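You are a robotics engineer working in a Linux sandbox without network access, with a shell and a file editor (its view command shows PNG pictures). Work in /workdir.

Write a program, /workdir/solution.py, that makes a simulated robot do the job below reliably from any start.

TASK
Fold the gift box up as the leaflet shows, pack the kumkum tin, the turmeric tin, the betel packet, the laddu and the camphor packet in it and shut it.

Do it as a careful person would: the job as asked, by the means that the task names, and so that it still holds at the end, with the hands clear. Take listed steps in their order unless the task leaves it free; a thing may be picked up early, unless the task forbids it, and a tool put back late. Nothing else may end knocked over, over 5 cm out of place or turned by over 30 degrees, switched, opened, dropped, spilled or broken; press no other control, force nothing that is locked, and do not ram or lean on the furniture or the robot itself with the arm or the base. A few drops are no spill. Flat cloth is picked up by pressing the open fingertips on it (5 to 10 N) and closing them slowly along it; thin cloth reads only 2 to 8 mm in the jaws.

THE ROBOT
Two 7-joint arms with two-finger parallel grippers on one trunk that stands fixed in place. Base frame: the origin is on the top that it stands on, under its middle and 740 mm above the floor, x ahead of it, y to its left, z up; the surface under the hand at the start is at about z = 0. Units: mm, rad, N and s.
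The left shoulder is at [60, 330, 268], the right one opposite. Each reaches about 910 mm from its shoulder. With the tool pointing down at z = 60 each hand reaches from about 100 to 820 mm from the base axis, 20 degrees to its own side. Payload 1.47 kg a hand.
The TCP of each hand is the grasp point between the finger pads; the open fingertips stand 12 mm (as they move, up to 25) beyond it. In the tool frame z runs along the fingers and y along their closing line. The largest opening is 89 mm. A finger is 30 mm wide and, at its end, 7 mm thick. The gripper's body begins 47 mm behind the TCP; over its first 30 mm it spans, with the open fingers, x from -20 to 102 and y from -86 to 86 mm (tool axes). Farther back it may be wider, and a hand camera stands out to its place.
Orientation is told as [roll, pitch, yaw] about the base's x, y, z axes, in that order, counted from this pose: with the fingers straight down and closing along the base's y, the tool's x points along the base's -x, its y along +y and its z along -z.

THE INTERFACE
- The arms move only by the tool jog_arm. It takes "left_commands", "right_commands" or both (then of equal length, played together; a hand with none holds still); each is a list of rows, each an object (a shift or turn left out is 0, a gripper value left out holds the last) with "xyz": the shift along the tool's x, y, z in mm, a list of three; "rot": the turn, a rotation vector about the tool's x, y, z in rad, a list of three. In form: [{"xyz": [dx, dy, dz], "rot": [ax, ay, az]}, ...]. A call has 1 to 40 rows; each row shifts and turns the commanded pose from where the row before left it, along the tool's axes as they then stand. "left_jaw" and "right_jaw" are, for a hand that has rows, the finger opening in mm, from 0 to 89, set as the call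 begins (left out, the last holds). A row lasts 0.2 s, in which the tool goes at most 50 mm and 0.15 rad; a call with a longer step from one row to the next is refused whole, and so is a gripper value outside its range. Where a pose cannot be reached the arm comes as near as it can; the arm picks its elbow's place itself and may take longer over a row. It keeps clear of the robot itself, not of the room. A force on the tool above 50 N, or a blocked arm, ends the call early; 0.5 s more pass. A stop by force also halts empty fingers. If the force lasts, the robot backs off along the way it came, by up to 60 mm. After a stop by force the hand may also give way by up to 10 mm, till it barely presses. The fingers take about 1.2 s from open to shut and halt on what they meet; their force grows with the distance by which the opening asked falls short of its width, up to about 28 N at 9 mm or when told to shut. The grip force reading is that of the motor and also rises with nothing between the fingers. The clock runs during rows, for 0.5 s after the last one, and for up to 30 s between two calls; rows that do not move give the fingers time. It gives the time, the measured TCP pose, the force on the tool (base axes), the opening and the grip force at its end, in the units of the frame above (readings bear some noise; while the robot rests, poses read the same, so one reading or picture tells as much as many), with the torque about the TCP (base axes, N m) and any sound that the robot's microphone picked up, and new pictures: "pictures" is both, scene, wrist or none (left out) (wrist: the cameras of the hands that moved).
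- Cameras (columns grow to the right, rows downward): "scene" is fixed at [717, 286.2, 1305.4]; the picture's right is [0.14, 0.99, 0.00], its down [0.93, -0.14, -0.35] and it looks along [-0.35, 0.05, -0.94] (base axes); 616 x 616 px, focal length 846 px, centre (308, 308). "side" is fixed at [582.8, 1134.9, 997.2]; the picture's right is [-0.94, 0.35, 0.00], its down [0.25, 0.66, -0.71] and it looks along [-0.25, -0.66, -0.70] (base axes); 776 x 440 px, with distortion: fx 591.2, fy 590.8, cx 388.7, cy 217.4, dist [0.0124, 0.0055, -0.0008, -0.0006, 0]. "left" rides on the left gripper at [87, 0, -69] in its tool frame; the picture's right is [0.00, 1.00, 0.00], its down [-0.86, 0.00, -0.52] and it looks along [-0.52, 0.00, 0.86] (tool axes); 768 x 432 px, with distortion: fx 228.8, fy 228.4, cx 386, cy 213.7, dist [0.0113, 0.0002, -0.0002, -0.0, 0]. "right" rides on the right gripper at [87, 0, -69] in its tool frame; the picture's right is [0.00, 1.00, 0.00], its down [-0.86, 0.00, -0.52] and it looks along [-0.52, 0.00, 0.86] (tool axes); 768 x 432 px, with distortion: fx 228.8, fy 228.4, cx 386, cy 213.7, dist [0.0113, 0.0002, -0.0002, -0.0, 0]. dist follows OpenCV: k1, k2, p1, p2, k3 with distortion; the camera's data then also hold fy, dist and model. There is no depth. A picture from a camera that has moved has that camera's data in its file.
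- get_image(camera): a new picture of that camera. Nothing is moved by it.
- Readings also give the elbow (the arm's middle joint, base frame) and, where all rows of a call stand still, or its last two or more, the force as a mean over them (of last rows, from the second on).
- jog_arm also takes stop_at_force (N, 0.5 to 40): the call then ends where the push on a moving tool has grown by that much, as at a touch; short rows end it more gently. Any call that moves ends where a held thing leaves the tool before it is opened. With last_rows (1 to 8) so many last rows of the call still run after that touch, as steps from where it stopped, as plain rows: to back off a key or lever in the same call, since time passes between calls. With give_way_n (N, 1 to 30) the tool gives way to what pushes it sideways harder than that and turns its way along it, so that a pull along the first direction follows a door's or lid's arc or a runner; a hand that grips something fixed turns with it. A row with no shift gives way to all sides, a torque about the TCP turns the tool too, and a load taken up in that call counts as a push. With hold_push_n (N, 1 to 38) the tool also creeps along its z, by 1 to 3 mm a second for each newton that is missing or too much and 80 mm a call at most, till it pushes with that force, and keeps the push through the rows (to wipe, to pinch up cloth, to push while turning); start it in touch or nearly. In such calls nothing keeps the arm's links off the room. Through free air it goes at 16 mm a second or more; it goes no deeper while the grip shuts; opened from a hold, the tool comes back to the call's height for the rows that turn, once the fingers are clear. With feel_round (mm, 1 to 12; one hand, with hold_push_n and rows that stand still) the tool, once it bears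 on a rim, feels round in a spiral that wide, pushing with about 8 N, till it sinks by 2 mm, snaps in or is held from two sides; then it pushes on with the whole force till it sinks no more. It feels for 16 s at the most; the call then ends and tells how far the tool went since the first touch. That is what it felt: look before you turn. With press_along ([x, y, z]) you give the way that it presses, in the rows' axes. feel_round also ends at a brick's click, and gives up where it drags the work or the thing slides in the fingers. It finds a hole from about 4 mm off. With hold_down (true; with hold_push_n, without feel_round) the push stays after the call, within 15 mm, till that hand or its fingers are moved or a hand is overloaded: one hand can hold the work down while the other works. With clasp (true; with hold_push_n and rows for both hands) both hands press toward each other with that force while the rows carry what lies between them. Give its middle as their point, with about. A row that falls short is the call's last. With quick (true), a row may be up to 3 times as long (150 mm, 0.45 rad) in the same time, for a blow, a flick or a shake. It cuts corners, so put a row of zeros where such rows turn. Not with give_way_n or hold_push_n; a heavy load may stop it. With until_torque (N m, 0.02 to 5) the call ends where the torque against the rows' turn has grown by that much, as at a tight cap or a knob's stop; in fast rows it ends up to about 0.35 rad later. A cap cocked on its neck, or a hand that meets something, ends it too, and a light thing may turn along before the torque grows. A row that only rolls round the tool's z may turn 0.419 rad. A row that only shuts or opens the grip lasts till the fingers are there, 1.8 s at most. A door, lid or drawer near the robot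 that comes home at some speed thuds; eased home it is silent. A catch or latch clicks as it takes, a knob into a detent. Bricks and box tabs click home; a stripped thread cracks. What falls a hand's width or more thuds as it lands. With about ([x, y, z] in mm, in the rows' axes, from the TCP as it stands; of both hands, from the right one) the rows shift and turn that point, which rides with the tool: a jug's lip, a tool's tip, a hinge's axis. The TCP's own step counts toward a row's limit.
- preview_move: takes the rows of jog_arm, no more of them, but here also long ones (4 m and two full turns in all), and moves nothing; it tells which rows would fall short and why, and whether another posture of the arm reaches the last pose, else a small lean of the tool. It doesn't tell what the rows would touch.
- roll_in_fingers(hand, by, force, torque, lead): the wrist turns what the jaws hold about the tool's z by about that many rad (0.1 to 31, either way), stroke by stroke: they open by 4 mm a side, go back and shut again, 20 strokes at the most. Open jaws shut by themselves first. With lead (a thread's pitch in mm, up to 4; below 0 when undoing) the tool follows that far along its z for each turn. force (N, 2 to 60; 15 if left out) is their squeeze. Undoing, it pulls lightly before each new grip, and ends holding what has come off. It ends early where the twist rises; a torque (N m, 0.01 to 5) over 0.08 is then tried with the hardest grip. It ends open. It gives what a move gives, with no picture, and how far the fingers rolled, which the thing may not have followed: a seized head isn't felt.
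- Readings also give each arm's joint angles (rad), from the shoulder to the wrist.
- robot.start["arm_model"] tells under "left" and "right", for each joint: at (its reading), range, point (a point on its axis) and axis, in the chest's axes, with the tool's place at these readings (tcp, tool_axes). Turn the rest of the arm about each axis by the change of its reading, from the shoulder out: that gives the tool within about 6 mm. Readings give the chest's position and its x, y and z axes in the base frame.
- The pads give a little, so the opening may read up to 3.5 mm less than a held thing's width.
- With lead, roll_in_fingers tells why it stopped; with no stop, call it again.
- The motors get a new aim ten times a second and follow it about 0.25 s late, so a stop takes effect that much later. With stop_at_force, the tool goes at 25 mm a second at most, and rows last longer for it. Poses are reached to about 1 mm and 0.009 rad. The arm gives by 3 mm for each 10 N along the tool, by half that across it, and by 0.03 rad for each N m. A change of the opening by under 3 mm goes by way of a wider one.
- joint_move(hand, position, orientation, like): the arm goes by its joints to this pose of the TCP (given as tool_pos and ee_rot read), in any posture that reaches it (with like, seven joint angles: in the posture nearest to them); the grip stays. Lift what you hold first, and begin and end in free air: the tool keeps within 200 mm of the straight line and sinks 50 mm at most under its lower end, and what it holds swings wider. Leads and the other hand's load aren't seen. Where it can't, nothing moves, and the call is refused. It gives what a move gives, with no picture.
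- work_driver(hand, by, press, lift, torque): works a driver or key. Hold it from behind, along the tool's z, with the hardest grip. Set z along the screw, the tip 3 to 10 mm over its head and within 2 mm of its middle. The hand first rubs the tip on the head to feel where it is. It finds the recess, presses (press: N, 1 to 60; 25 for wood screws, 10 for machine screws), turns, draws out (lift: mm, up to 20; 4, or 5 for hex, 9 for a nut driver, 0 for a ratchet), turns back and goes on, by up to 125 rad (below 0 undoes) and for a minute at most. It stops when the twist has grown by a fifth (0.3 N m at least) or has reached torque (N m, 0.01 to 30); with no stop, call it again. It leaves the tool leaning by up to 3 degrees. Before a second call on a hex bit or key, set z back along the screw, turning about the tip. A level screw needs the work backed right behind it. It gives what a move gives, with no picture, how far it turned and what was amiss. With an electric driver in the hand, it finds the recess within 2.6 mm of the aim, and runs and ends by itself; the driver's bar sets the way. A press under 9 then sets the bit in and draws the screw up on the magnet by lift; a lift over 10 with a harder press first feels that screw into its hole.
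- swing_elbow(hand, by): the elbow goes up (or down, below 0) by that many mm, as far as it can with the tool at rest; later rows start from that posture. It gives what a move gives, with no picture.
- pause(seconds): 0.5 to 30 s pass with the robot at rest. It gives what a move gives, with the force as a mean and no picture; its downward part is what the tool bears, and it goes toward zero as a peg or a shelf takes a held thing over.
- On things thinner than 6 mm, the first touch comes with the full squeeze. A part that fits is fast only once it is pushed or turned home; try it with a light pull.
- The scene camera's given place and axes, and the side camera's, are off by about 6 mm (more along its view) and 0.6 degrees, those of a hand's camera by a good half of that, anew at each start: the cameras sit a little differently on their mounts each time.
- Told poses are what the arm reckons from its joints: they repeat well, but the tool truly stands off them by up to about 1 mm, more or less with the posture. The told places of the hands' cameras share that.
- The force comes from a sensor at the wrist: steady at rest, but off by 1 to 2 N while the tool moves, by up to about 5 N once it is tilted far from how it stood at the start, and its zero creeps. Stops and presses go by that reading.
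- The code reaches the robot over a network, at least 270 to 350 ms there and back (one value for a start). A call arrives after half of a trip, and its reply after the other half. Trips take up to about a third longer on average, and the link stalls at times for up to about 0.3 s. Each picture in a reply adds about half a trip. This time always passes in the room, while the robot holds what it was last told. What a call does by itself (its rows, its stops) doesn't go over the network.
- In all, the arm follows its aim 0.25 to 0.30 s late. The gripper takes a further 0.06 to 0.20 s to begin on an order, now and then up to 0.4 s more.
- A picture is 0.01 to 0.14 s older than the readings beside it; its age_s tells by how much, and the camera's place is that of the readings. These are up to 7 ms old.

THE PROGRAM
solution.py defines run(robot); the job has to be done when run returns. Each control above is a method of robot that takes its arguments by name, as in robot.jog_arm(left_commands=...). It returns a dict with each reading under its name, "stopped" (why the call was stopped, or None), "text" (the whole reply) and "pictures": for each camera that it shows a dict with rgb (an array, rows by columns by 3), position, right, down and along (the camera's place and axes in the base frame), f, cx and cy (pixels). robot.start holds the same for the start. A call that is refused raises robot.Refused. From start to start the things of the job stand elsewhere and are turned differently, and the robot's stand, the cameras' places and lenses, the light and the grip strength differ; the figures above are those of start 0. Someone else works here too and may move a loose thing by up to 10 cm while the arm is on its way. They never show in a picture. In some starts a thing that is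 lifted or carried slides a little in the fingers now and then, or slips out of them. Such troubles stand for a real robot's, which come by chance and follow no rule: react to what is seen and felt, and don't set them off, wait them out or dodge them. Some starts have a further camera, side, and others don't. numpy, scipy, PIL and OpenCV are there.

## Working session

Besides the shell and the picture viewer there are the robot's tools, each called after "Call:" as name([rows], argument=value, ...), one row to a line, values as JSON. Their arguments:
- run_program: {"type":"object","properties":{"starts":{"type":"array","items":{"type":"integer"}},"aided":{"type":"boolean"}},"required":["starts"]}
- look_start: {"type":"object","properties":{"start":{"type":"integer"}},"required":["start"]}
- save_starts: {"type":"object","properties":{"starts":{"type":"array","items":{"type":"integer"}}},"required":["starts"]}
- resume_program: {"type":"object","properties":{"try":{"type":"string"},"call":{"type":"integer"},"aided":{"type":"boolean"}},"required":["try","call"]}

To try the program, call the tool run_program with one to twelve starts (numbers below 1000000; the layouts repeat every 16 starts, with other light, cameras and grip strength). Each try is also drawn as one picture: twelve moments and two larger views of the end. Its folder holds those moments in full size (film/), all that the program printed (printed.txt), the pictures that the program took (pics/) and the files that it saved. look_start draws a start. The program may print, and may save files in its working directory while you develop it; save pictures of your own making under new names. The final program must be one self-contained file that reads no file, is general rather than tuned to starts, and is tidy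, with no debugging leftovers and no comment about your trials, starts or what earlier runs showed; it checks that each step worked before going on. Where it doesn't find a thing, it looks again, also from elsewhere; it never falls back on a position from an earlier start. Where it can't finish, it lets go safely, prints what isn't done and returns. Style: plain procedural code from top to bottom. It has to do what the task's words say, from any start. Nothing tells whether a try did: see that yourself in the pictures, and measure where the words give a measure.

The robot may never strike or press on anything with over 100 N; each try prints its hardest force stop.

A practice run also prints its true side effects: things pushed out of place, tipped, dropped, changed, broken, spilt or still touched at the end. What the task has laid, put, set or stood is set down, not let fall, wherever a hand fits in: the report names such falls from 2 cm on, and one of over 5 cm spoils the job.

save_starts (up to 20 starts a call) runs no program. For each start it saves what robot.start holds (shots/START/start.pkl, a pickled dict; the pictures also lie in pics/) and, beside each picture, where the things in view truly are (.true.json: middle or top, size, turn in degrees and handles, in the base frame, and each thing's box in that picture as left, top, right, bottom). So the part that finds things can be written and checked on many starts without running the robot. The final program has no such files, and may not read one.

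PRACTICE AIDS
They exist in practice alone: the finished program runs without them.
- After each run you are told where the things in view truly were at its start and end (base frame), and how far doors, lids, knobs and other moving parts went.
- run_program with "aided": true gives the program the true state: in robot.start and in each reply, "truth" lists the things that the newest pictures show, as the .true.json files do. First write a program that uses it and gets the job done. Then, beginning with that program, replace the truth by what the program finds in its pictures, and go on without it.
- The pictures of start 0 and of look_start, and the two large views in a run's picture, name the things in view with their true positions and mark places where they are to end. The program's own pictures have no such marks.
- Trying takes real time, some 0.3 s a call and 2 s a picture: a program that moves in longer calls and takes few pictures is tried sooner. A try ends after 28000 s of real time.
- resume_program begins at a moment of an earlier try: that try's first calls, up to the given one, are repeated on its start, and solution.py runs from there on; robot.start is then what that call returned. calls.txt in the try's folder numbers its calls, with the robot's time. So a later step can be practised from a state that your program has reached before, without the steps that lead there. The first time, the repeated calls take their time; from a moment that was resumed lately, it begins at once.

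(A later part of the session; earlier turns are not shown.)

```bash
cd /workdir; cat src/a_base.py src/c_arm.py src/d_move.py
```

```text
"""Folds the mailer gift box, packs the five gifts into it and shuts it.

Lengths are in mm and angles in degrees. Poses are 4 x 4 matrices. The box frame has its origin
under the middle of the box floor, with y toward the lid and z up.
"""
from contextlib import suppress
from types import SimpleNamespace

import cv2
import numpy as np
from scipy.sparse import coo_matrix
from scipy.sparse.csgraph import dijkstra
from scipy.spatial.transform import Rotation

HANDS = ("left", "right")
OTHER = {"left": "right", "right": "left"}
X, Y, Z = np.eye(3)

job = SimpleNamespace()  # the robot, its readings and all that has been seen so far


class Stuck(Exception):
    """A step could not be done."""


# ---------------------------------------------------------------- geometry

def sin(angle):
    return np.sin(np.radians(angle))


def cos(angle):
    return np.cos(np.radians(angle))


def wrap(angle):
    return (angle + 180) % 360 - 180


def unit(vector):
    return vector / (np.linalg.norm(vector, axis=-1, keepdims=True) + 1e-9)


def dot(a, b):
    return (a * b).sum(-1)


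def heading(vector):
    return np.degrees(np.arctan2(vector[..., 1], vector[..., 0]))


def shift(vector):
    pose = np.eye(4)
    pose[:3, 3] = vector
    return pose


def turn(axis, angle, point=(0, 0, 0)):
    """The motion that turns by angle about the line through point along axis."""
    pose = np.eye(4)
    pose[:3, :3] = Rotation.from_rotvec(np.radians(angle) * unit(np.array(axis, float))).as_matrix()
    pose[:3, 3] = point - pose[:3, :3] @ point
    return pose


def placed(spots):
    """The poses of things that stand on the table at (x, y, yaw)."""
    spots = np.asarray(spots, float)
    poses = np.tile(np.eye(4), spots.shape[:-1] + (1, 1))
    poses[..., 0, 0] = poses[..., 1, 1] = cos(spots[..., 2])
    poses[..., 1, 0] = sin(spots[..., 2])
    poses[..., 0, 1] = -poses[..., 1, 0]
    poses[..., :2, 3] = spots[..., :2]
    return poses


def carried(poses, points):
    """Points (n x 3) of a thing's own frame, taken to each of its poses."""
    return np.asarray(points, float) @ np.swapaxes(poses[..., :3, :3], -1, -2) + poses[..., None, :3, 3]


def lattice(*ranges):
    return np.stack(np.meshgrid(*ranges, indexing="ij"), -1).reshape(-1, len(ranges)).astype(float)


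def rectangle(x0, x1, y0, y1):
    return [(x0, y0), (x1, y0), (x1, y1), (x0, y1)]


def mirrored(half):
    """The outline that a right half makes with its mirror image."""
    return list(half) + [(-x, y) for x, y in half[::-1]]


def rim(outline, spacing, z=0):
    """Points along an outline, and the direction of the outline at each."""
    corners = np.array([(x, y, z) for x, y in outline], float)
    points, directions = [], []
    for a, b in zip(corners, np.roll(corners, -1, 0)):
        count = int(np.linalg.norm(b - a) / spacing + 0.5)
        points += [a + (b - a) * (k + 0.5) / count for k in range(count)]
        directions += [unit(b - a)] * count
    return np.array(points), np.array(directions)


# ---------------------------------------------------------------- the things

SIDE_X, WALL_Y, WALL_H, CARD = 101.6, 64.0, 51.4, 3.0
LID_Y, FLAP_Y, END_Y, WING_X = 115.0, 233.0, 275.0, 97.0

# Each panel of the blank: its parent, a point of its hinge, the way it points from there, its outline.
PANELS = {
    "floor": (None, None, None, rectangle(-SIDE_X, SIDE_X, -WALL_Y, WALL_Y)),
    "front": ("floor", (0, -WALL_Y), (0, -1), rectangle(-100, 100, -115, -WALL_Y)),
    "top": ("front", (0, -115), (0, -1), rectangle(-99, 99, -122, -115)),
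    "inner": ("top", (0, -122), (0, -1), rectangle(-97, 97, -171, -122)),
    "back": ("floor", (0, WALL_Y), (0, 1), rectangle(-100, 100, WALL_Y, LID_Y)),
    "lid": ("back", (0, LID_Y), (0, 1), rectangle(-WING_X, WING_X, LID_Y, FLAP_Y)),
    "flap": ("lid", (0, FLAP_Y), (0, 1), mirrored([(91, FLAP_Y), (81, END_Y)])),
}
for s in (1, -1):
    PANELS["side", s] = ("floor", (s * SIDE_X, 0), (s, 0), rectangle(s * SIDE_X, s * 153, -61, 61))
    PANELS["wing", s] = ("lid", (s * WING_X, 0), (s, 0), [(s * x, y) for x, y in (
        (WING_X, 118), (115, 128), (130, 146), (140, 170), (140, 209), (WING_X, 226))])
    for t in (1, -1):
        PANELS["ear", s, t] = (("side", s), (0, t * 61), (0, t), [(s * x, t * y) for x, y in (
            (104, 61), (151, 61), (151, 100), (143, 118), (104, 118))])
HINGES = list(PANELS)[1:]
RIMS = {name: rim(panel[3], 10, CARD / 2) for name, panel in PANELS.items()}

BOARD = rectangle(-80, 80, -120, 120)
BOARD_TOP = 9.0
LEAFLET_WIDTH, LEAFLET_DEPTH, LEAFLET_HEIGHT, LEAFLET_TILT = 420.0, 193.0, 265.0, 30.0

# The gifts in the order of packing: size, grip force (N), and the x and the front edge of the place in the box.
GIFTS = {
    "kumkum tin": ((37, 37, 20), 14, (-54, 9)),
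    "turmeric tin": ((37, 37, 20), 14, (54, 9)),
    "betel packet": ((48, 34, 20), 12, (-36, -41)),
    "laddu": ((37, 37, 30), 4, (0, 9)),
    "camphor packet": ((46, 32, 20), 12, (36, -41)),
}


def panel_poses(folds):
    """Where each panel is in the box frame when the hinges stand at these angles."""
    poses = {"floor": np.eye(4)}
    for name in HINGES:
        parent, (x, y), (dx, dy), _ = PANELS[name]
        poses[name] = poses[parent] @ turn((dy, -dx, 0), folds[name], (x, y, CARD / 2))
    return poses


def panel_corners(folds):
    return [carried(pose, [(x, y, CARD / 2) for x, y in PANELS[name][3]])
            for name, pose in panel_poses(folds).items()]


# ---------------------------------------------------------------- the arms and the room

BASE = {"left": np.array([60.0, 330.0, 0.0]), "right": np.array([60.0, -330.0, 0.0])}
SIGN = {"left": 1, "right": -1}
SHOULDER_Z, UPPER_ARM, FOREARM, WRIST_OFFSET, HAND_LENGTH = 268.0, 297.7, 351.2, 76.0, 247.0
UPPER_ARM_BEND, FOREARM_BEND = 10.16, 12.75

# Balls that cover a hand (tool frame) and then its arm, from the wrist to the shoulder.
HAND_BALLS = np.array([(0, 0, 8), (0, 42, -55), (0, -42, -55), (82, 0, -72), (0, 0, -110), (0, 0, -180), (0, 0, -247)])
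RADII = np.array([16, 32, 32, 25, 46, 46, 50, 48, 48, 58, 60, 56, 66])
ELBOW_HOUSING = 80  # how far it stands out to the arm's outer side
TABLE_LENGTH = 1210  # from the brown side table to the wall


def fingertip(opening):
    """How far the fingertips stand beyond the TCP; they swing out as the jaws shut."""
    return np.sqrt(55 ** 2 - (opening / 2 - 8.9) ** 2) - 29.8


def aim(tip, facing, opening=0, lean=0, toward=(0, 0), flank=0):
    """The TCP's pose with the middle of the fingertips at tip and the camera on the facing side.

    The hand leans toward a side. With flank, the point that far to that side of the middle is at tip instead.
    """
    toward, facing = unit(np.array([*toward, 0.0])), np.array([*facing, 0.0])
    along = unit(-cos(lean) * Z - sin(lean) * toward)
    facing = unit(facing - along * (facing @ along))
    pose = shift(tip - fingertip(opening) * along - flank * (cos(lean) * toward - sin(lean) * Z))
    pose[:3, :3] = np.stack([facing, np.cross(along, facing), along], 1)
    return pose


def posture(hand, poses):
    """The elbow-up joint angles for TCP poses, the wrist's distance from the shoulder, and the arm's balls."""
    facing, along = poses[..., :3, 0], poses[..., :3, 2]
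    shoulder = BASE[hand] + SHOULDER_Z * Z
    knuckle = poses[..., :3, 3] - HAND_LENGTH * along - shoulder
    offset = roll_axis = unit(knuckle * (1, 1, 0))
    for _ in range(5):
        offset = unit(offset + unit(roll_axis - dot(roll_axis, along)[..., None] * along))
        wrist = knuckle - WRIST_OFFSET * offset
        outward, span = unit(wrist * (1, 1, 0)), np.linalg.norm(wrist, axis=-1)
        rise = np.arcsin(wrist[..., 2] / span)
        upper = np.degrees(rise + np.arccos(np.clip((UPPER_ARM ** 2 + span ** 2 - FOREARM ** 2) / (2 * UPPER_ARM * span), -1, 1)))
        fore = np.degrees(rise - np.arccos(np.clip((FOREARM ** 2 + span ** 2 - UPPER_ARM ** 2) / (2 * FOREARM * span), -1, 1)))
        roll_axis = outward * cos(fore - FOREARM_BEND)[..., None] + Z * sin(fore - FOREARM_BEND)[..., None]

    def angle(a, b, axis):
        return np.degrees(np.arctan2(dot(np.cross(a, b), axis), dot(a, b)))

    lift = 90 - upper - UPPER_ARM_BEND
    joints = np.stack([
        -SIGN[hand] * heading(outward), lift, 0 * lift, 90 - fore + FOREARM_BEND - lift,
        SIGN[hand] * angle(np.cross(Z, outward), np.cross(offset, along), -roll_axis),
        np.degrees(np.arctan2(dot(roll_axis, offset), dot(roll_axis, along))),
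        SIGN[hand] * angle(offset, facing, -along)], -1)
    elbow = UPPER_ARM * (outward * cos(upper)[..., None] + Z * sin(upper)[..., None])
    housing = elbow + SIGN[hand] * ELBOW_HOUSING * np.cross(Z, outward)
    arm = shoulder + np.stack([wrist, wrist - 170 * roll_axis, housing, elbow, elbow / 2, 0 * elbow], -2)
    return joints, span, np.concatenate([carried(poses, HAND_BALLS), arm], -2)


def note_board(spot):
    job.board, job.board_rim = placed(spot), carried(placed(spot), rim(BOARD, 25)[0])


def map_room(pictures, leaflet, board, box):
    """Notes the obstacles, where the table surely is, and where walls may be.

    The table spans all that stands on it. Walls may run behind the leaflet and along the table's ends,
    but only some way beyond the robot and the things of the job. The side table tells where one of them is.
    """
    note_board(board)
    sheet = rim(rectangle(-LEAFLET_WIDTH / 2, LEAFLET_WIDTH / 2, -LEAFLET_DEPTH / 2, LEAFLET_DEPTH / 2), 25)[0]
    job.leaflet, job.leaflet_rim = placed(leaflet), carried(placed(leaflet), sheet)
    blank = carried(placed(box), rim(rectangle(-90, 90, -140, 240), 25)[0])
    bearings = find_room_bearing(pictures[0], leaflet) + np.array([0, 90, 180, 270])
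    job.room_axes = np.stack([cos(bearings), sin(bearings), 0 * bearings])
    extents = [(np.array(points) @ job.room_axes).max(0) for points in (job.leaflet_rim, job.board_rim, blank, list(BASE.values()))]
    job.table = np.max(np.array(extents) + [[0], [0], [0], [30]], 0)
    job.walls = np.max(np.array(extents) + [[40] * 4, [200] * 4, [200] * 4, [200, 185, 230, 2000]], 0)
    if (seam := find_seam(pictures)) is not None:
        job.table[0], job.walls[0] = max(job.table[0], seam + TABLE_LENGTH - 60), max(job.table[0] + 60, seam + TABLE_LENGTH)


def on_table(points):
    """How far inside the table the outermost of the points lies."""
    return (job.table - points @ job.room_axes).min((-1, -2))


def margins(hand, joints, span, balls):
    """The arm's room in each posture, in mm: to the limits of its joints, to the robot, to the leaflet and to the walls."""
    limits = [640 - span, span - 145, 3 * (172 - np.abs(joints[..., 6])), 3 * (160 - np.abs(joints[..., 4])),
              3 * (joints[..., 5] + 10), 3 * (165 - joints[..., 5]), 3 * (150 - np.abs(joints[..., 0]))]
    own = np.linalg.norm(balls[..., :6, :2] - BASE[hand][:2], axis=-1) - RADII[:6] - 86
    other = np.linalg.norm(balls[..., :2] - BASE[OTHER[hand]][:2], axis=-1) - 75
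    shoulder = np.linalg.norm(balls - BASE[OTHER[hand]] - SHOULDER_Z * Z, axis=-1) - 112
    pole = np.linalg.norm(balls[..., :2], axis=-1) - 62
    u, v, z = np.moveaxis((balls - job.leaflet[:3, 3]) @ job.leaflet[:3, :3], -1, 0)
    ahead = -(v + LEAFLET_DEPTH / 2) * cos(LEAFLET_TILT) + z * sin(LEAFLET_TILT)
    sheet = np.max([np.abs(u) - LEAFLET_WIDTH / 2, ahead, z - LEAFLET_HEIGHT], 0)
    walls = (job.walls - balls @ job.room_axes).min(-1)
    robot = np.minimum(own.min(-1), (np.min([other, shoulder, pole], 0) - RADII).min(-1))
    return np.array([np.min(limits, 0), robot, (sheet - RADII).min(-1), (walls - RADII).min(-1)])


def leeway(hand, poses):
    return margins(hand, *posture(hand, poses)).min(0)


def gap_between(balls, other_balls, skip=0):
    """The least gap between two arms; the first skip balls of the one are not held against those of the other."""
    gaps = np.linalg.norm(balls[..., :, None, :] - other_balls[..., None, :, :], axis=-1) - RADII[:, None] - RADII
    gaps[..., :skip, :skip] = np.inf
    return gaps.min((-1, -2))


# ---------------------------------------------------------------- moving the hands

UPRIGHT = np.diag([-1.0, 1.0, -1.0])
STILL = {"xyz": [0, 0, 0]}
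PARKING_HEIGHT = 330


def note(reply):
    job.readings.update(reply)
    job.clicks += sum(line.count("click") for line in reply["text"].splitlines() if "heard" in line)


def reading(hand, what):
    return np.array(job.readings[f"{hand}_{what}"], float)


def measured(hand):
    pose = shift(reading(hand, "tool_pos"))
    pose[:3, :3] = Rotation.from_euler("xyz", reading(hand, "ee_rot")).as_matrix() @ UPRIGHT
    return pose


def difference(start, end):
    """The shift and the rotation vector (rad) from one pose to another, in the first one's axes."""
    step = np.linalg.inv(start) @ end
    return step[:3, 3], Rotation.from_matrix(step[:3, :3]).as_rotvec()


def subdivided(start, poses, pace):
    """The poses with so many between them that no row is longer than pace."""
    path = [start]
    for end in poses:
        start = path[-1]
        offset, rotation = difference(start, end)
        count = int(max(np.linalg.norm(offset) / pace, np.linalg.norm(rotation) / 0.148)) + 1
        path += [start @ shift(offset * k / count) @ turn(rotation, np.degrees(np.linalg.norm(rotation)) * k / count)
                 for k in range(1, count + 1)]
    return path[1:]


def nearest(path, pose):
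    return np.argmin([np.abs((other - pose)[:3] * (100, 100, 100, 1)).sum() for other in path])


def jog(hand, poses, jaw=None, pace=45, rest=0, holding=False, **options):
    """Moves a hand through poses and lets it rest for some rows. With holding, a slip is a failure."""
    path = subdivided(job.aims[hand], poses, pace)
    path += (path[-1:] or [job.aims[hand]]) * rest
    if jaw is not None:
        options[f"{hand}_jaw"] = float(np.clip(jaw, 0, 89))
    reply = None
    while path:
        part, path = path[:40], path[40:]
        steps = [difference(a, b) for a, b in zip([job.aims[hand]] + part, part)]
        options[f"{hand}_commands"] = [{"xyz": offset.tolist(), "rot": rotation.tolist()} for offset, rotation in steps]
        reply = job.robot.jog_arm(**options)
        note(reply)
        here, stop, force = measured(hand), reply["stopped"], np.linalg.norm(reading(hand, "contact_force"))
        lag, twist = map(np.linalg.norm, difference(here, part[-1]))
        short = "out of reach" in reply["text"] and (lag > 7 + 0.8 * force or twist > 0.2)
        drifted = force < 2 and (lag > 2.5 or twist > 0.03)
        job.aims[hand] = here if stop or short or drifted else part[-1]
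        if not stop and not short:
            continue
        if stop and "as much as was asked" in stop:
            break
        if holding or not stop or "held thing left" not in stop:
            raise Stuck(f"the {hand} hand stopped short: {stop or 'out of reach'}")
        path = subdivided(here, part[nearest(part, here) + 1:] + path, pace)
    return reply


def work(hand, poses, **options):
    """Jogs through poses that are given in the box frame."""
    return jog(hand, [placed(job.spot) @ pose for pose in poses], **options)


def in_box(hand):
    """The hand's measured pose in the box frame."""
    return np.linalg.inv(placed(job.spot)) @ measured(hand)


def aim_in_box(hand):
    return np.linalg.inv(placed(job.spot)) @ job.aims[hand]


def touch_down(hand, depth, force=3):
    """Lowers the hand slowly till it touches something, and tells whether it did."""
    return bool(jog(hand, [shift(-depth * Z) @ job.aims[hand]], pace=1.2, stop_at_force=force)["stopped"])


def raised(pose, height):
    """The pose lifted, if need be, till the whole hand is above this height."""
    lowest = (carried(pose, HAND_BALLS)[:, 2] - RADII[:len(HAND_BALLS)]).min()
    return shift(Z * max(height - lowest, 0)) @ pose


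def rise(hand, jaw=None, height=None):
    """Takes the hand straight up, by default well above the box."""
    jog(hand, [raised(job.aims[hand], height or travel_height())], jaw=jaw)


def travel_height():
    return 60 + max(50, *(panel[:, 2].max() for panel in panel_corners(job.folds)))


def polar(hand, pose):
    """A pose as the arm takes it: the wrist's radius, bearing and height, the hand's tilt, and its roll."""
    along = pose[:3, 2]
    tilt = unit(np.cross(-Z, along)) * np.degrees(np.arccos(min(-along[2], 1)))
    wrist = pose[:3, 3] - HAND_LENGTH * along - BASE[hand]
    roll = heading(turn(tilt, -np.linalg.norm(tilt))[:3, :3] @ pose[:3, 0]) - heading(wrist)
    return np.array([np.hypot(*wrist[:2]), heading(wrist), wrist[2], *tilt[:2], wrap(roll)])


def unpolar(hand, values):
    radius, bearing, height, *tilt, roll = values
    pose = turn((*tilt, 0), np.hypot(*tilt)) @ turn(Z, bearing + roll) @ turn(X, 180)
    return shift(BASE[hand] + (radius * cos(bearing), radius * sin(bearing), height)) @ pose @ shift(HAND_LENGTH * Z)


def sweep(hand, start, end, count=12):
    """The poses that the hand goes through when the arm swings from one pose to another."""
    return np.array([unpolar(hand, values) for values in np.linspace(polar(hand, start), polar(hand, end), count + 1)[1:]])


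def swing(hand, pose):
    """Takes the hand to a pose by the arm's joints, elbow up; where that is refused, by rows."""
    start = job.aims[hand]
    for end in sweep(hand, start, pose, int(abs(polar(hand, pose)[1] - polar(hand, start)[1]) / 75) + 1):
        try:
            reply = job.robot.joint_move(
                hand=hand, position=end[:3, 3].tolist(), like=np.radians(posture(hand, end)[0]).tolist(),
                orientation=Rotation.from_matrix(end[:3, :3] @ UPRIGHT).as_euler("xyz").tolist())
        except job.robot.Refused:
            jog(hand, sweep(hand, job.aims[hand], end))
            continue
        note(reply)
        job.aims[hand] = measured(hand) if reply["stopped"] else end
        if reply["stopped"]:
            raise Stuck(f"the {hand} arm stopped on its way: {reply['stopped']}")


def passage(hand, end, lowest, heed_other=True):
    """The poses to swing by on the way to a pose, going higher or nearer where needed, and all poses passed."""
    start = raised(job.aims[hand], lowest)
    other = posture(OTHER[hand], job.aims[OTHER[hand]])[2]
    best = (-np.inf,)
    for height, radius in ((0, 0), (0, 330), (220, 0), (220, 330), (330, 0), (330, 330), (400, 300)):
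        stops = [start, raised(start, height), raised(end, height), end]
        if radius:
            middle = (polar(hand, stops[1]) + polar(hand, stops[2])) / 2
            stops.insert(2, unpolar(hand, (radius, *middle[1:])))
        stops = [b for a, b in zip(stops, stops[1:]) if not np.allclose(a, b, atol=0.01)]
        path = np.concatenate([[start], *(sweep(hand, a, b) for a, b in zip([start] + stops, stops))])
        joints, span, balls = posture(hand, path)
        room = np.vstack([margins(hand, joints, span, balls), gap_between(balls, other) * heed_other]).T
        run = np.linalg.norm(np.diff(balls, axis=0, prepend=balls[:1]), axis=-1).max(1, keepdims=True).cumsum(0)
        wanted = np.minimum(np.minimum(room[0] + run / 6, room[-1] + (run[-1] - run) / 6), (8, 12, 55, 15, 20 * heed_other))
        lack = np.minimum((room - wanted).min(0) + 3, 0).sum()
        best = max(best, (lack, stops, path), key=lambda option: option[0])
        if lack == 0:
            break
    return best[1:]


def travel(hand, pose, jaw=None):
    """Takes the hand up and over to the place above a pose."""
    if jaw is not None or job.aims[hand][2, 3] < raised(job.aims[hand], travel_height())[2, 3] - 1:
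        rise(hand, jaw)
    for stop in passage(hand, raised(pose, travel_height()), travel_height())[0]:
        swing(hand, stop)


def parking_place(hand, poses):
    """Where a hand is out of the way of the other one at these poses: where it is, unless it is low or near them."""
    roll = np.clip(polar(hand, job.aims[hand])[5], -130, 130)
    places = np.array([job.aims[hand]] + [unpolar(hand, (radius, bearing * SIGN[hand], PARKING_HEIGHT + HAND_LENGTH, 0, 0, roll))
                                          for radius in (250, 330) for bearing in range(-30, 121, 15)])
    gaps = gap_between(posture(hand, places)[2][:, None], posture(OTHER[hand], poses)[2]).min(1)
    if gaps[0] > 70 and places[0, 2, 3] > PARKING_HEIGHT - 40:
        return places[0]
    effort = np.linalg.norm(places[:, :3, 3] - places[0, :3, 3], axis=1)
    merit = 3 * np.minimum(gaps, 160) + 10 * np.minimum(leeway(hand, places), 35) - 0.3 * effort
    return places[1 + merit[1:].argmax()]


def make_room(hand, poses):
    """Parks the other hand clear of where this one is about to go; if this one bars its way, it steps aside first."""
    idle = OTHER[hand]
    for first in (True, False):
        way_in = passage(hand, raised(poses[0], travel_height()), travel_height(), heed_other=False)[1]
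        place = parking_place(idle, np.concatenate([way_in[::2], poses]))
        way_out = passage(idle, place, travel_height())[1]
        gaps = gap_between(posture(idle, way_out)[2], posture(hand, job.aims[hand])[2])
        if not first or gaps.min() > min(gaps[0] - 3, 25):
            break
        travel(hand, parking_place(hand, way_out))
    travel(idle, place)
```

```bash
cd /workdir; cat src/e_plan.py src/f_look.py src/z_run.py src/j_shut.py
```

```text
# ---------------------------------------------------------------- where the box can be worked on

BOTH = (1, -1)
CELL = np.array([15, 15, 7.5])
ENOUGH, ROOMY, TOO_TIGHT = 10, 35, -25  # leeways
SETBACK = 12  # the leeway that a way loses each time it fails
REGRIP, CARRY_HEIGHT = 500, 260  # a new grip is worth 500 mm of sliding
POSTS, POST_RADII = np.array([*BASE.values(), (0, 0, 0)]), np.array([65, 65, 55])
OVER_GIFTS = 55  # from this height on, the lid may hang over the board
FLOOR_RESTS = rectangle(-70, 70, -55, 70)


def way(hand, poses, other_poses=None, rests=(), lifts=None, dislike=0, **choices):
    """One way to do a step.

    It has the hand's key poses in the box frame, the other hand's at the same moments, points that need table
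    under them, and the area (x0, x1, y0, y1) in which card is lifted.
    """
    keys = {hand: np.array(poses)}
    if other_poses is not None:
        keys[OTHER[hand]] = np.array(other_poses)
    name = (hand, keys[hand][0].tobytes(), len(poses))
    return SimpleNamespace(hand=hand, keys=keys, rests=[(x, y, 0) for x, y in [*FLOOR_RESTS, *rests]], lifts=lifts,
                           name=name, dislike=dislike + SETBACK * job.setbacks.count(name), **choices)


def way_leeway(choice, spots):
    """The least room that a way has, with the box at each of the spots."""
    boxes = placed(spots)
    least = on_table(carried(boxes, choice.rests)) + 30
    if choice.lifts:
        posts = carried(np.linalg.inv(boxes), POSTS)[..., :2]
        gaps = np.linalg.norm(posts - np.clip(posts, choice.lifts[::2], choice.lifts[1::2]), axis=-1) - POST_RADII
        least = np.minimum(least, 2 * gaps.min(1) + ENOUGH)
    rolls = {hand: np.zeros(len(spots)) for hand in choice.keys}
    paths = {hand: np.array([raised(keys[0], travel_height()), *keys]) for hand, keys in choice.keys.items()}
    for k in range(len(paths[choice.hand])):
        live = np.flatnonzero(least > -60)
        rooms, arms = [least[live]], []
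        for hand, keys in paths.items():
            joints, span, balls = posture(hand, boxes[live] @ keys[k])
            rooms += [*margins(hand, joints, span, balls), above_board(balls) + ENOUGH]
            if k and keys[k, :3, 0] @ keys[k - 1, :3, 0] > 0.25:  # the wrist cannot roll through the end of its range
                rooms.append(np.where(np.abs(joints[:, 6] - rolls[hand][live]) > 180, -60, np.inf))
            rolls[hand][live] = joints[:, 6]
            arms.append(balls)
        if len(arms) == 2:
            rooms.append(gap_between(*arms, skip=len(HAND_BALLS)))
        least[live] = np.min(rooms, 0)
    return least - choice.dislike


def above_board(balls):
    """The gap between an arm and the board with what stands on it."""
    return ((np.abs(carried(np.linalg.inv(job.board), balls)) - (72, 112, 35)).max(-1) - RADII).min(-1)


def best_way(ways):
    """The way that suits the box's spot best, the one nearer to where the hands are if there is room, and its leeway."""
    rooms = np.array([way_leeway(choice, job.spot[None])[0] for choice in ways])
    effort = [np.abs(polar(choice.hand, placed(job.spot) @ choice.keys[choice.hand][0])
                     - polar(choice.hand, job.aims[choice.hand])) @ (1, 5, 1, 1, 1, 1) / 100 + choice.dislike for choice in ways]
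    best = np.argmax(np.minimum(rooms, ROOMY) - effort)
    return ways[best], rooms[best]


def box_gaps(spots):
    """At each spot: the box's gap to what would stop it, to the board, and from its flat parts to the robot's posts."""
    poses = placed(spots)

    def gaps(panels, points):
        mask = np.zeros((500, 500), np.uint8)
        for panel in filter(len, panels):
            cv2.fillPoly(mask, [np.int32(panel[:, :2] / 2 + 250.5)], 1)
        shape = 2 * (cv2.distanceTransform(1 - mask, cv2.DIST_L2, 5) - cv2.distanceTransform(mask, cv2.DIST_L2, 5))
        return sample(shape, (points[:, :2] - poses[:, None, :2, 3]) @ poses[:, :2, :2] / 2 + 250, 300.0)

    panels = panel_corners(job.folds)
    standing = panels[:1] + [panel for panel in panels if panel[:, 2].max() > 15]
    rims = [carried(pose, RIMS[name][0]) for name, pose in panel_poses(job.folds).items()]
    low = [points[points[:, 2] < OVER_GIFTS] for points in rims]
    firm = np.minimum(gaps(panels, job.leaflet_rim).min(1), (gaps(standing, POSTS) - POST_RADII).min(1))
    return firm, gaps(low, job.board_rim).min(1), (gaps(panels, POSTS) - POST_RADII).min(1)


def open_cells(lift, turning):
    """A grid of spots about the box's own: the spots it can pass, their places in the grid, and the box's gaps there."""
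    first, last = np.int32(((40, -850) - job.spot[:2]) / CELL[:2]), np.int32(((820, 850) - job.spot[:2]) / CELL[:2])
    cells = lattice(*[range(min(a, 0), max(b, 0) + 1) for a, b in zip(first, last)], np.arange(360 / CELL[2] if turning else 1))
    spots = job.spot + cells * CELL
    support = on_table(carried(placed(spots), [(x, y, 0) for x, y in FLOOR_RESTS]))
    cells, spots = [values[support >= min(-10, *support[~cells.any(1)] - 1)] for values in (cells, spots)]
    firm, board, posts = box_gaps(spots)
    firm = np.minimum(firm, posts) if lift else firm
    here = ~cells.any(1)
    off_board = board >= min(6, *board[here] - 2)
    keep = (firm >= min(6, *firm[here] - 2)) & (off_board | (lift > 0))
    return spots[keep], np.int32(cells[keep]), off_board[keep], np.minimum(firm, board)[keep], posts[keep]


def plan_move(ways, later, grips, lift):
    """Plans moves to a spot that suits one of the ways and, if it can, the later steps too.

    Gives the first move's grip, the spots that it passes, and the leeway at the end of all moves.
    The graph has a layer of spots for the box at rest and one for each grip.
    """
    spots, cells, off_board, gap, posts = open_cells(lift, grips[0].turns)
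    count, start = len(spots), np.flatnonzero(~cells.any(1))[0]
    cells = cells - cells.min(0) + (1, 1, 0)
    grid = np.full((*(cells.max(0)[:2] + 2), round(360 / CELL[2])), -1)
    grid[tuple(cells.T)] = np.arange(count)
    toll = 1 + np.clip(25 - gap, 0, 25) / 4 + np.clip(10 - posts, 0, 30) / 10
    steps = [(1, 0, 0), (0, 1, 0), (1, 1, 0), (1, -1, 0), (0, 0, 1), (1, 0, 1), (-1, 0, 1), (0, 1, 1), (0, -1, 1)]
    edges = []
    for layer, grip in enumerate(grips, 1):
        pose = grip.keys[grip.hand][-1]
        room = np.min([leeway(grip.hand, shift(Z * z) @ placed(spots) @ pose) for z in {0, lift}], 0)
        usable, cost = np.append(room > 5, False), toll + np.clip(25 - room, 0, 25) / 8
        ends = np.flatnonzero(usable[:-1] & off_board)
        edges.append((ends, layer * count + ends, np.full(len(ends), REGRIP / 2 + 20 * grip.dislike)))
        for step in steps if grip.turns else steps[:4]:
            beside = grid[tuple(((cells + step) % grid.shape).T)]
            pairs = np.flatnonzero(usable[:-1] & usable[beside])
            edges.append((layer * count + pairs, layer * count + beside[pairs], CELL[0] * np.linalg.norm(step) * cost[pairs]))
    tails, heads, lengths = map(np.concatenate, zip(*edges))
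    graph = coo_matrix((lengths, (tails, heads)), ((len(grips) + 1) * count,) * 2).tocsr()
    effort, before = dijkstra(graph, directed=False, indices=start, return_predecessors=True)

    goals = np.argsort(effort[:count])[:np.isfinite(effort[:count]).sum()]
    goals = np.concatenate([goals[:2000], goals[2000::len(goals) // 5000 + 1]])
    room = np.max([way_leeway(choice, spots[goals]) for choice in ways], 0)
    score = effort[goals] + np.maximum(np.array([ENOUGH, ENOUGH + 10, ROOMY]) - room[:, None], 0) @ (120, 60, 15) + 150 * (toll[goals] - 1)
    shortlist = np.argsort(score)[:3000]
    for step in later:
        later_room = np.max([way_leeway(choice, spots[goals[shortlist]]) for choice in step], 0)
        score[shortlist] += 25 * np.clip(ENOUGH + 15 - later_room, 0, 85)
    best = shortlist[score[shortlist].argmin()]
    nodes = [goals[best]]
    while nodes[-1] != start:
        nodes.append(before[nodes[-1]])
    if len(nodes) == 1:
        return None, None, room[best]
    layers, route = np.divmod(nodes[-2::-1], count)
    route = spots[route[:np.argmin(layers)]]
    route[:, 2] = np.unwrap(route[:, 2], period=360)
    route[1:-1] = (route[:-2] + route[1:-1] + route[2:]) / 3
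    return grips[layers[0] - 1], route, room[best]


# ---------------------------------------------------------------- keeping track of things

CERTAIN, SURE, UNSURE = 0.85, 0.72, 0.55  # how far the edges seen agree with the box as fitted


def locate(pictures, doubt):
    """The best fit of the box: where it was, else near there, else anywhere. Hinges in doubt may stand at any listed angle."""
    doubt = {name: angles for name, angles in doubt.items() if name not in job.settled}
    weights = [evidence(picture) for picture in pictures]

    def cover(spot, folds):
        return sum((outlines(picture, spot, folds) * weight).sum() for picture, weight in zip(pictures, weights))

    def fitted(spot, folds):
        folds = dict(folds)
        for name, angles in doubt.items():
            folds[name] = max(angles, key=lambda angle: cover(spot, {**folds, name: angle}) - 4 * abs(angle - job.folds[name]))
        return fit_box(pictures, spot, folds)

    def best():
        return max(fits, key=lambda fit: fit.hits * fit.share, default=None)

    guesses = [job.folds] + [{**job.folds, **{name: angles[int(part * len(angles))] for name, angles in doubt.items()}}
                             for part in (0.75, 0.24, 0.5) if doubt]
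    fits = [] if job.spot is None else [fitted(job.spot, job.folds)]
    for folds in guesses:
        if fits and best().share < CERTAIN:
            fits.append(fitted(search_box(pictures, folds, job.spot), folds))
    if fits and doubt:
        fits.append(fitted(best().spot, best().folds))
    for folds in guesses:
        if not (fits and best().share >= SURE) and (spot := search_box(pictures, folds)) is not None:
            corners = np.concatenate(panel_corners(folds))
            ends = Y * (corners[:, 1].min() + corners[:, 1].max())
            fits += [fitted(spot, folds), fitted(np.append(carried(placed(spot), [ends])[0, :2], spot[2] + 180), folds)]
    return best()


def note_box(fit):
    if fit.share < UNSURE:
        raise Stuck("the box cannot be made out")
    job.spot, job.folds = fit.spot, {**fit.folds, **job.settled}


def look(*hands, doubt={}):
    """Looks at the box from above and from these hands, and notes its spot and its folds."""
    note_box(locate([take(name) for name in ("scene", *hands)], doubt))


def overlook(hand, point):
    """Takes a hand to a high place from which it sees a point, and tells whether there is one."""
    offset = point - BASE[hand]
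    views = np.array([unpolar(hand, (np.clip(np.linalg.norm(offset) - short, 250, 600), heading(offset), 260 + HAND_LENGTH, 0, 0, roll))
                      for short in (0, 80, 160, 240) for roll in (0, 60, -60, 120, -120)])
    view = views[np.minimum(leeway(hand, views), ROOMY).argmax()]
    if leeway(hand, view) < ENOUGH:
        return False
    make_room(hand, [view])
    travel(hand, view)
    return True


def take_stock(doubt):
    """Looks at the box with all cameras, and from other places too as long as it is not clear."""
    fits = []
    for hand in (None, *HANDS):
        if hand is None or overlook(hand, placed(job.spot)[:3, 3]):
            fits.append(locate([take(name) for name in CAMERAS], doubt))
            if fits[-1].share >= SURE:
                break
    note_box(max(fits, key=lambda fit: fit.share))


def box_in_place(hand):
    """Looks at the box from a hand, and tells whether it is still where it was."""
    before = job.spot
    look(hand)
    return np.linalg.norm(job.spot[:2] - before[:2]) < 15 and abs(wrap(job.spot[2] - before[2])) < 5


def settle(folds):
    """Notes hinges as finished; from now on they are taken to stand at these angles."""
    job.settled.update(folds)
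    job.folds.update(folds)


def try_camera(hand):
    """Learns how a hand's camera sits on its mount, by looking at the box with the hand rolled both ways."""
    home, pictures = job.aims[hand], [take(hand)]
    values = polar(hand, home)
    for side in BOTH:
        for roll in (90, 70, 50, 30):
            pose = turn(Z, side * roll, home[:3, 3]) @ home
            if abs(values[5] + side * roll) < 165 and leeway(hand, sweep(hand, home, pose)).min() > ENOUGH:
                swing(hand, pose)
                pictures.append(take(hand))
                break
    swing(hand, home)
    fit = locate([*pictures, take("scene")], {})
    note_box(fit)
    if fit.share >= SURE:
        job.mounts, job.mount_weight = fit.mounts, fit.mount_weight
        job.untried_cameras.remove(hand)


def survey():
    """Finds the leaflet, the board and the blank, looking about with both hands till all three are clear."""
    pictures = [prepared(name, job.robot.start["pictures"][name]) for name in CAMERAS]
    for roll in (0, 110, -110, None):
        (leaflet, leaflet_score), (board, board_score), fit = find_leaflet(pictures), find_board(pictures), locate(pictures, {})
        if roll is None or (leaflet_score > 1.2 and board_score > 1.2 and fit and fit.share > SURE):
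            break
        for hand in HANDS:
            rise(hand, height=PARKING_HEIGHT)
            swing(hand, unpolar(hand, (345, -35 * SIGN[hand], PARKING_HEIGHT + HAND_LENGTH, 0, 0, roll * SIGN[hand])))
            pictures.append(take(hand))
        pictures.append(take("scene"))
    if leaflet is None or board is None or fit is None:
        raise Stuck("the leaflet, the board or the box cannot be found")
    job.spot = fit.spot
    map_room(pictures, leaflet, board, job.spot)


# ---------------------------------------------------------------- the job

MOST_SETBACKS = 12


def next_step():
    """By what has been seen: the step that is due, its ways, the ways of the steps to come, and the hinges it turns."""
    folds = job.folds
    flat = [s for s in BOTH if folds["side", s] < HALF_UP]
    low = [s for s in BOTH if s not in flat and ("side", s) not in job.settled]
    ears = [name for name in HINGES if name[0] == "ear" and name not in job.settled]
    wings = [s for s in BOTH if ("wing", s) not in job.settled]
    if low:
        return crease_side, crease_ways(low), [lift_ways([s]) for s in flat] + [front_ways()], SIDE_DOUBT
    if flat:
        return lift_side, lift_ways(flat), [crease_ways([s]) for s in flat] + [front_ways()] * (len(flat) == 1), SIDE_DOUBT
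    if ears:
        return fold_ear, ear_ways(ears), [ear_ways([ear]) for ear in ears] + [front_ways()], dict.fromkeys(ears, (0, 30, 83))
    if folds["front"] < 16:
        return tip_forward, tip_forward_ways(), [front_ways()], {"front": range(0, 41, 4)}
    if "front" not in job.settled:
        return fold_front, front_ways(), [], FRONT_DOUBT
    if folds["back"] < 9:
        return tip_back, tip_back_ways(), [wing_ways([s]) for s in wings], {"back": range(0, 31, 3)}
    if wings:
        return fold_wing, wing_ways(wings), [wing_ways([s]) for s in wings] + [flap_ways()], LID_DOUBT | {("wing", s): (0, 45, 97) for s in wings}
    if folds["flap"] < 35:
        return fold_flap, flap_ways(), [shut_ways()], FLAP_DOUBT
    if waiting := [gift for gift in GIFTS if gift not in job.packed]:
        if waiting[0] not in job.gifts:
            seek(waiting[0])
        ways = [pack_ways(gift) for gift in waiting if gift in job.gifts]
        return pack_gift, ways[0], ways[1:] + [shut_ways()], {}
    if not lid_is_down():
        return shut_lid, shut_ways(), [], SHUT_DOUBT
    return press_lid, press_ways(), [], SHUT_DOUBT


def free_hands():
    """Opens what the hands hold and lifts them: straight up, or else away from each other, or else into an easy posture."""
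    for hand in sorted(HANDS, key=lambda hand: -measured(hand)[2, 3]):
        pose, width = measured(hand), reading(hand, "grip_width")
        radius, bearing, *_, roll = polar(hand, pose)
        away = shift(100 * unit((pose - measured(OTHER[hand]))[:3, 3] * (1, 1, 0))) @ pose
        easy = unpolar(hand, (np.clip(radius, 280, 550), bearing, HAND_LENGTH, 0, 0, np.clip(roll, -150, 150)))
        job.aims[hand] = pose
        for end in (pose, away, easy):
            with suppress(Stuck):
                jog(hand, [], jaw=width + 25 if width > 0.5 else 0, rest=2)
                jog(hand, [raised(end, travel_height())])
                break


def do_steps():
    """Does one step after another. After a failure it frees the hands, looks how things stand and goes on from there."""
    doubt, upset = {}, False
    while "lid" not in job.settled:
        try:
            if upset:
                take_stock(doubt)
            job.way, upset = None, False
            action, ways, later, doubt = next_step()
            action(prepare(ways, later))
        except Stuck as trouble:
            free_hands()
            job.setbacks.append(job.way and job.way.name)
            if len(job.setbacks) > MOST_SETBACKS:
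                raise
            print(f"Trying again, as {trouble}.")
            job.gifts, upset = {gift: job.gifts[gift] for gift in job.packed}, True


def run(robot):
    job.robot, job.readings = robot, dict(robot.start)
    job.aims = {hand: measured(hand) for hand in HANDS}
    job.mounts, job.mount_weight, job.untried_cameras = np.zeros(len(MOUNT_SPREAD)), np.diag(MOUNT_SPREAD ** -2.0), set(HANDS)
    job.spot, job.folds, job.settled = None, dict.fromkeys(HINGES, 0.0), {}
    job.gifts, job.packed, job.way, job.setbacks, job.clicks = {}, [], None, [], 0
    try:
        survey()
        do_steps()
    except Stuck as trouble:
        undone = ["fold the box"] * int(job.folds["flap"] < 35) + [f"pack the {gift}" for gift in GIFTS if gift not in job.packed]
        print(f"Gave up, as {trouble}. Not done: {', '.join(undone + ['shut the lid'])}.")

# ---------------------------------------------------------------- shutting the lid

SHUT_DOUBT = {"back": range(30, 91, 5), "lid": range(0, 91, 5)}


def from_behind(y, z, lean=20):
    """A closed hand whose front edge is at (y, z), leaning back."""
    return aim((0, y, z), (0, 1), 0, lean, (0, 1), -15)


def from_ahead(y, z, lean=0):
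    """A closed hand whose back edge is at (y, z), leaning forward."""
    return aim((0, y, z), (0, -1), 0, lean, (0, -1), -15)


def behind_lid(angle, gap=0):
    return from_behind(WALL_Y + LID_REACH * cos(angle) + 2 + gap - 22 * sin(20), 1.5 + LID_REACH * sin(angle) - 22 * cos(20))


def over_lid(angle, reach=52):
    """On the lid, so far from its hinge, when it is open by this angle."""
    return from_behind(WALL_Y - reach * cos(angle) + 1.5 * sin(angle), 52.5 + reach * sin(angle) + 1.5 * cos(angle), min(20, angle - 8))


def shut_ways():
    backstop = from_ahead(-66, 40, 22)
    return [way(hand, [behind_lid(42, 20), behind_lid(70), over_lid(82), over_lid(27), over_lid(15), over_lid(-4)],
                [backstop] * 4 + [from_ahead(-50, 58), from_ahead(-130, 140)], lifts=(-100, 100, 0, FLAP_Y)) for hand in HANDS]


def shut_lid(choice):
    """One hand brings the lid over and down; the other keeps the tray from sliding, then tucks the flap in."""
    hand, helper = choice.hand, OTHER[choice.hand]
    hinge = carried(panel_poses(job.folds)["lid"], [(0, FLAP_Y, CARD / 2)])[0]
    start = np.clip(np.degrees(np.arctan2(hinge[2], hinge[1] - WALL_Y)) - 2, 25, 65)
    travel(hand, placed(job.spot) @ behind_lid(start, 20), jaw=0)
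    work(hand, [behind_lid(start, 20)])
    travel(helper, placed(job.spot) @ from_ahead(-74, 40, 22), jaw=0)
    work(helper, [from_ahead(-74, 40, 22), from_ahead(-66, 40, 22)], pace=30)
    work(hand, [behind_lid(angle) for angle in np.linspace(start, 70, 6)])
    work(hand, [from_behind(WALL_Y + reach * cos(angle) + 1.5, 1.5 + reach * sin(angle)) for angle, reach in np.linspace((72, 146), (92, 110), 6)])
    work(hand, [over_lid(angle, reach) for angle, reach in np.linspace((82, 57), (62, 54), 4)])
    work(hand, [over_lid(angle) for angle in np.linspace(58, 27, 10)])
    work(helper, [from_ahead(-88, 48, 15), from_ahead(-92, 80)])
    work(helper, [from_ahead(-39 - 42 * cos(angle) - 1.5 * sin(angle), 98 - 42 * sin(angle)) for angle in (29, 36, 43, 50, 58, 66, 72, 77)], pace=4)
    work(hand, [over_lid(angle) for angle in (25, 21, 18, 15)], rest=1)
    work(helper, [from_ahead(-75, 62), from_ahead(-130, 140)])
    work(hand, [over_lid(angle) for angle in (10, 5, 0, -4)], pace=3, stop_at_force=12)
    job.folds.update(back=90, lid=90, flap=90)
    work(hand, [over_lid(12), raised(over_lid(12), travel_height())])
    look(hand, helper, doubt=SHUT_DOUBT)
    if not lid_is_down():
        raise Stuck("the lid did not stay down")


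def lid_is_down():
    return job.folds["back"] + job.folds["lid"] > 163


def on_lid(facing, z):
    return aim((0, -30, z), facing)


def press_ways():
    return [way(hand, [on_lid(facing, WALL_H)], facing=facing) for hand in HANDS for facing in ((0, 1), (0, -1), (1, 0), (-1, 0))]


def press_lid(choice):
    """Presses the front of the lid home, flush with the walls."""
    hand = choice.hand
    work(hand, [on_lid(choice.facing, 95)], jaw=0, rest=4)
    work(hand, [on_lid(choice.facing, WALL_H + 1)], pace=4, rest=10, stop_at_force=12)
    rise(hand, height=180)
    look(hand, doubt=SHUT_DOUBT)
    if job.folds["back"] + job.folds["lid"] < 168:
        raise Stuck("the lid did not stay shut")
    settle({"back": 90, "lid": 90, "flap": 90})
```

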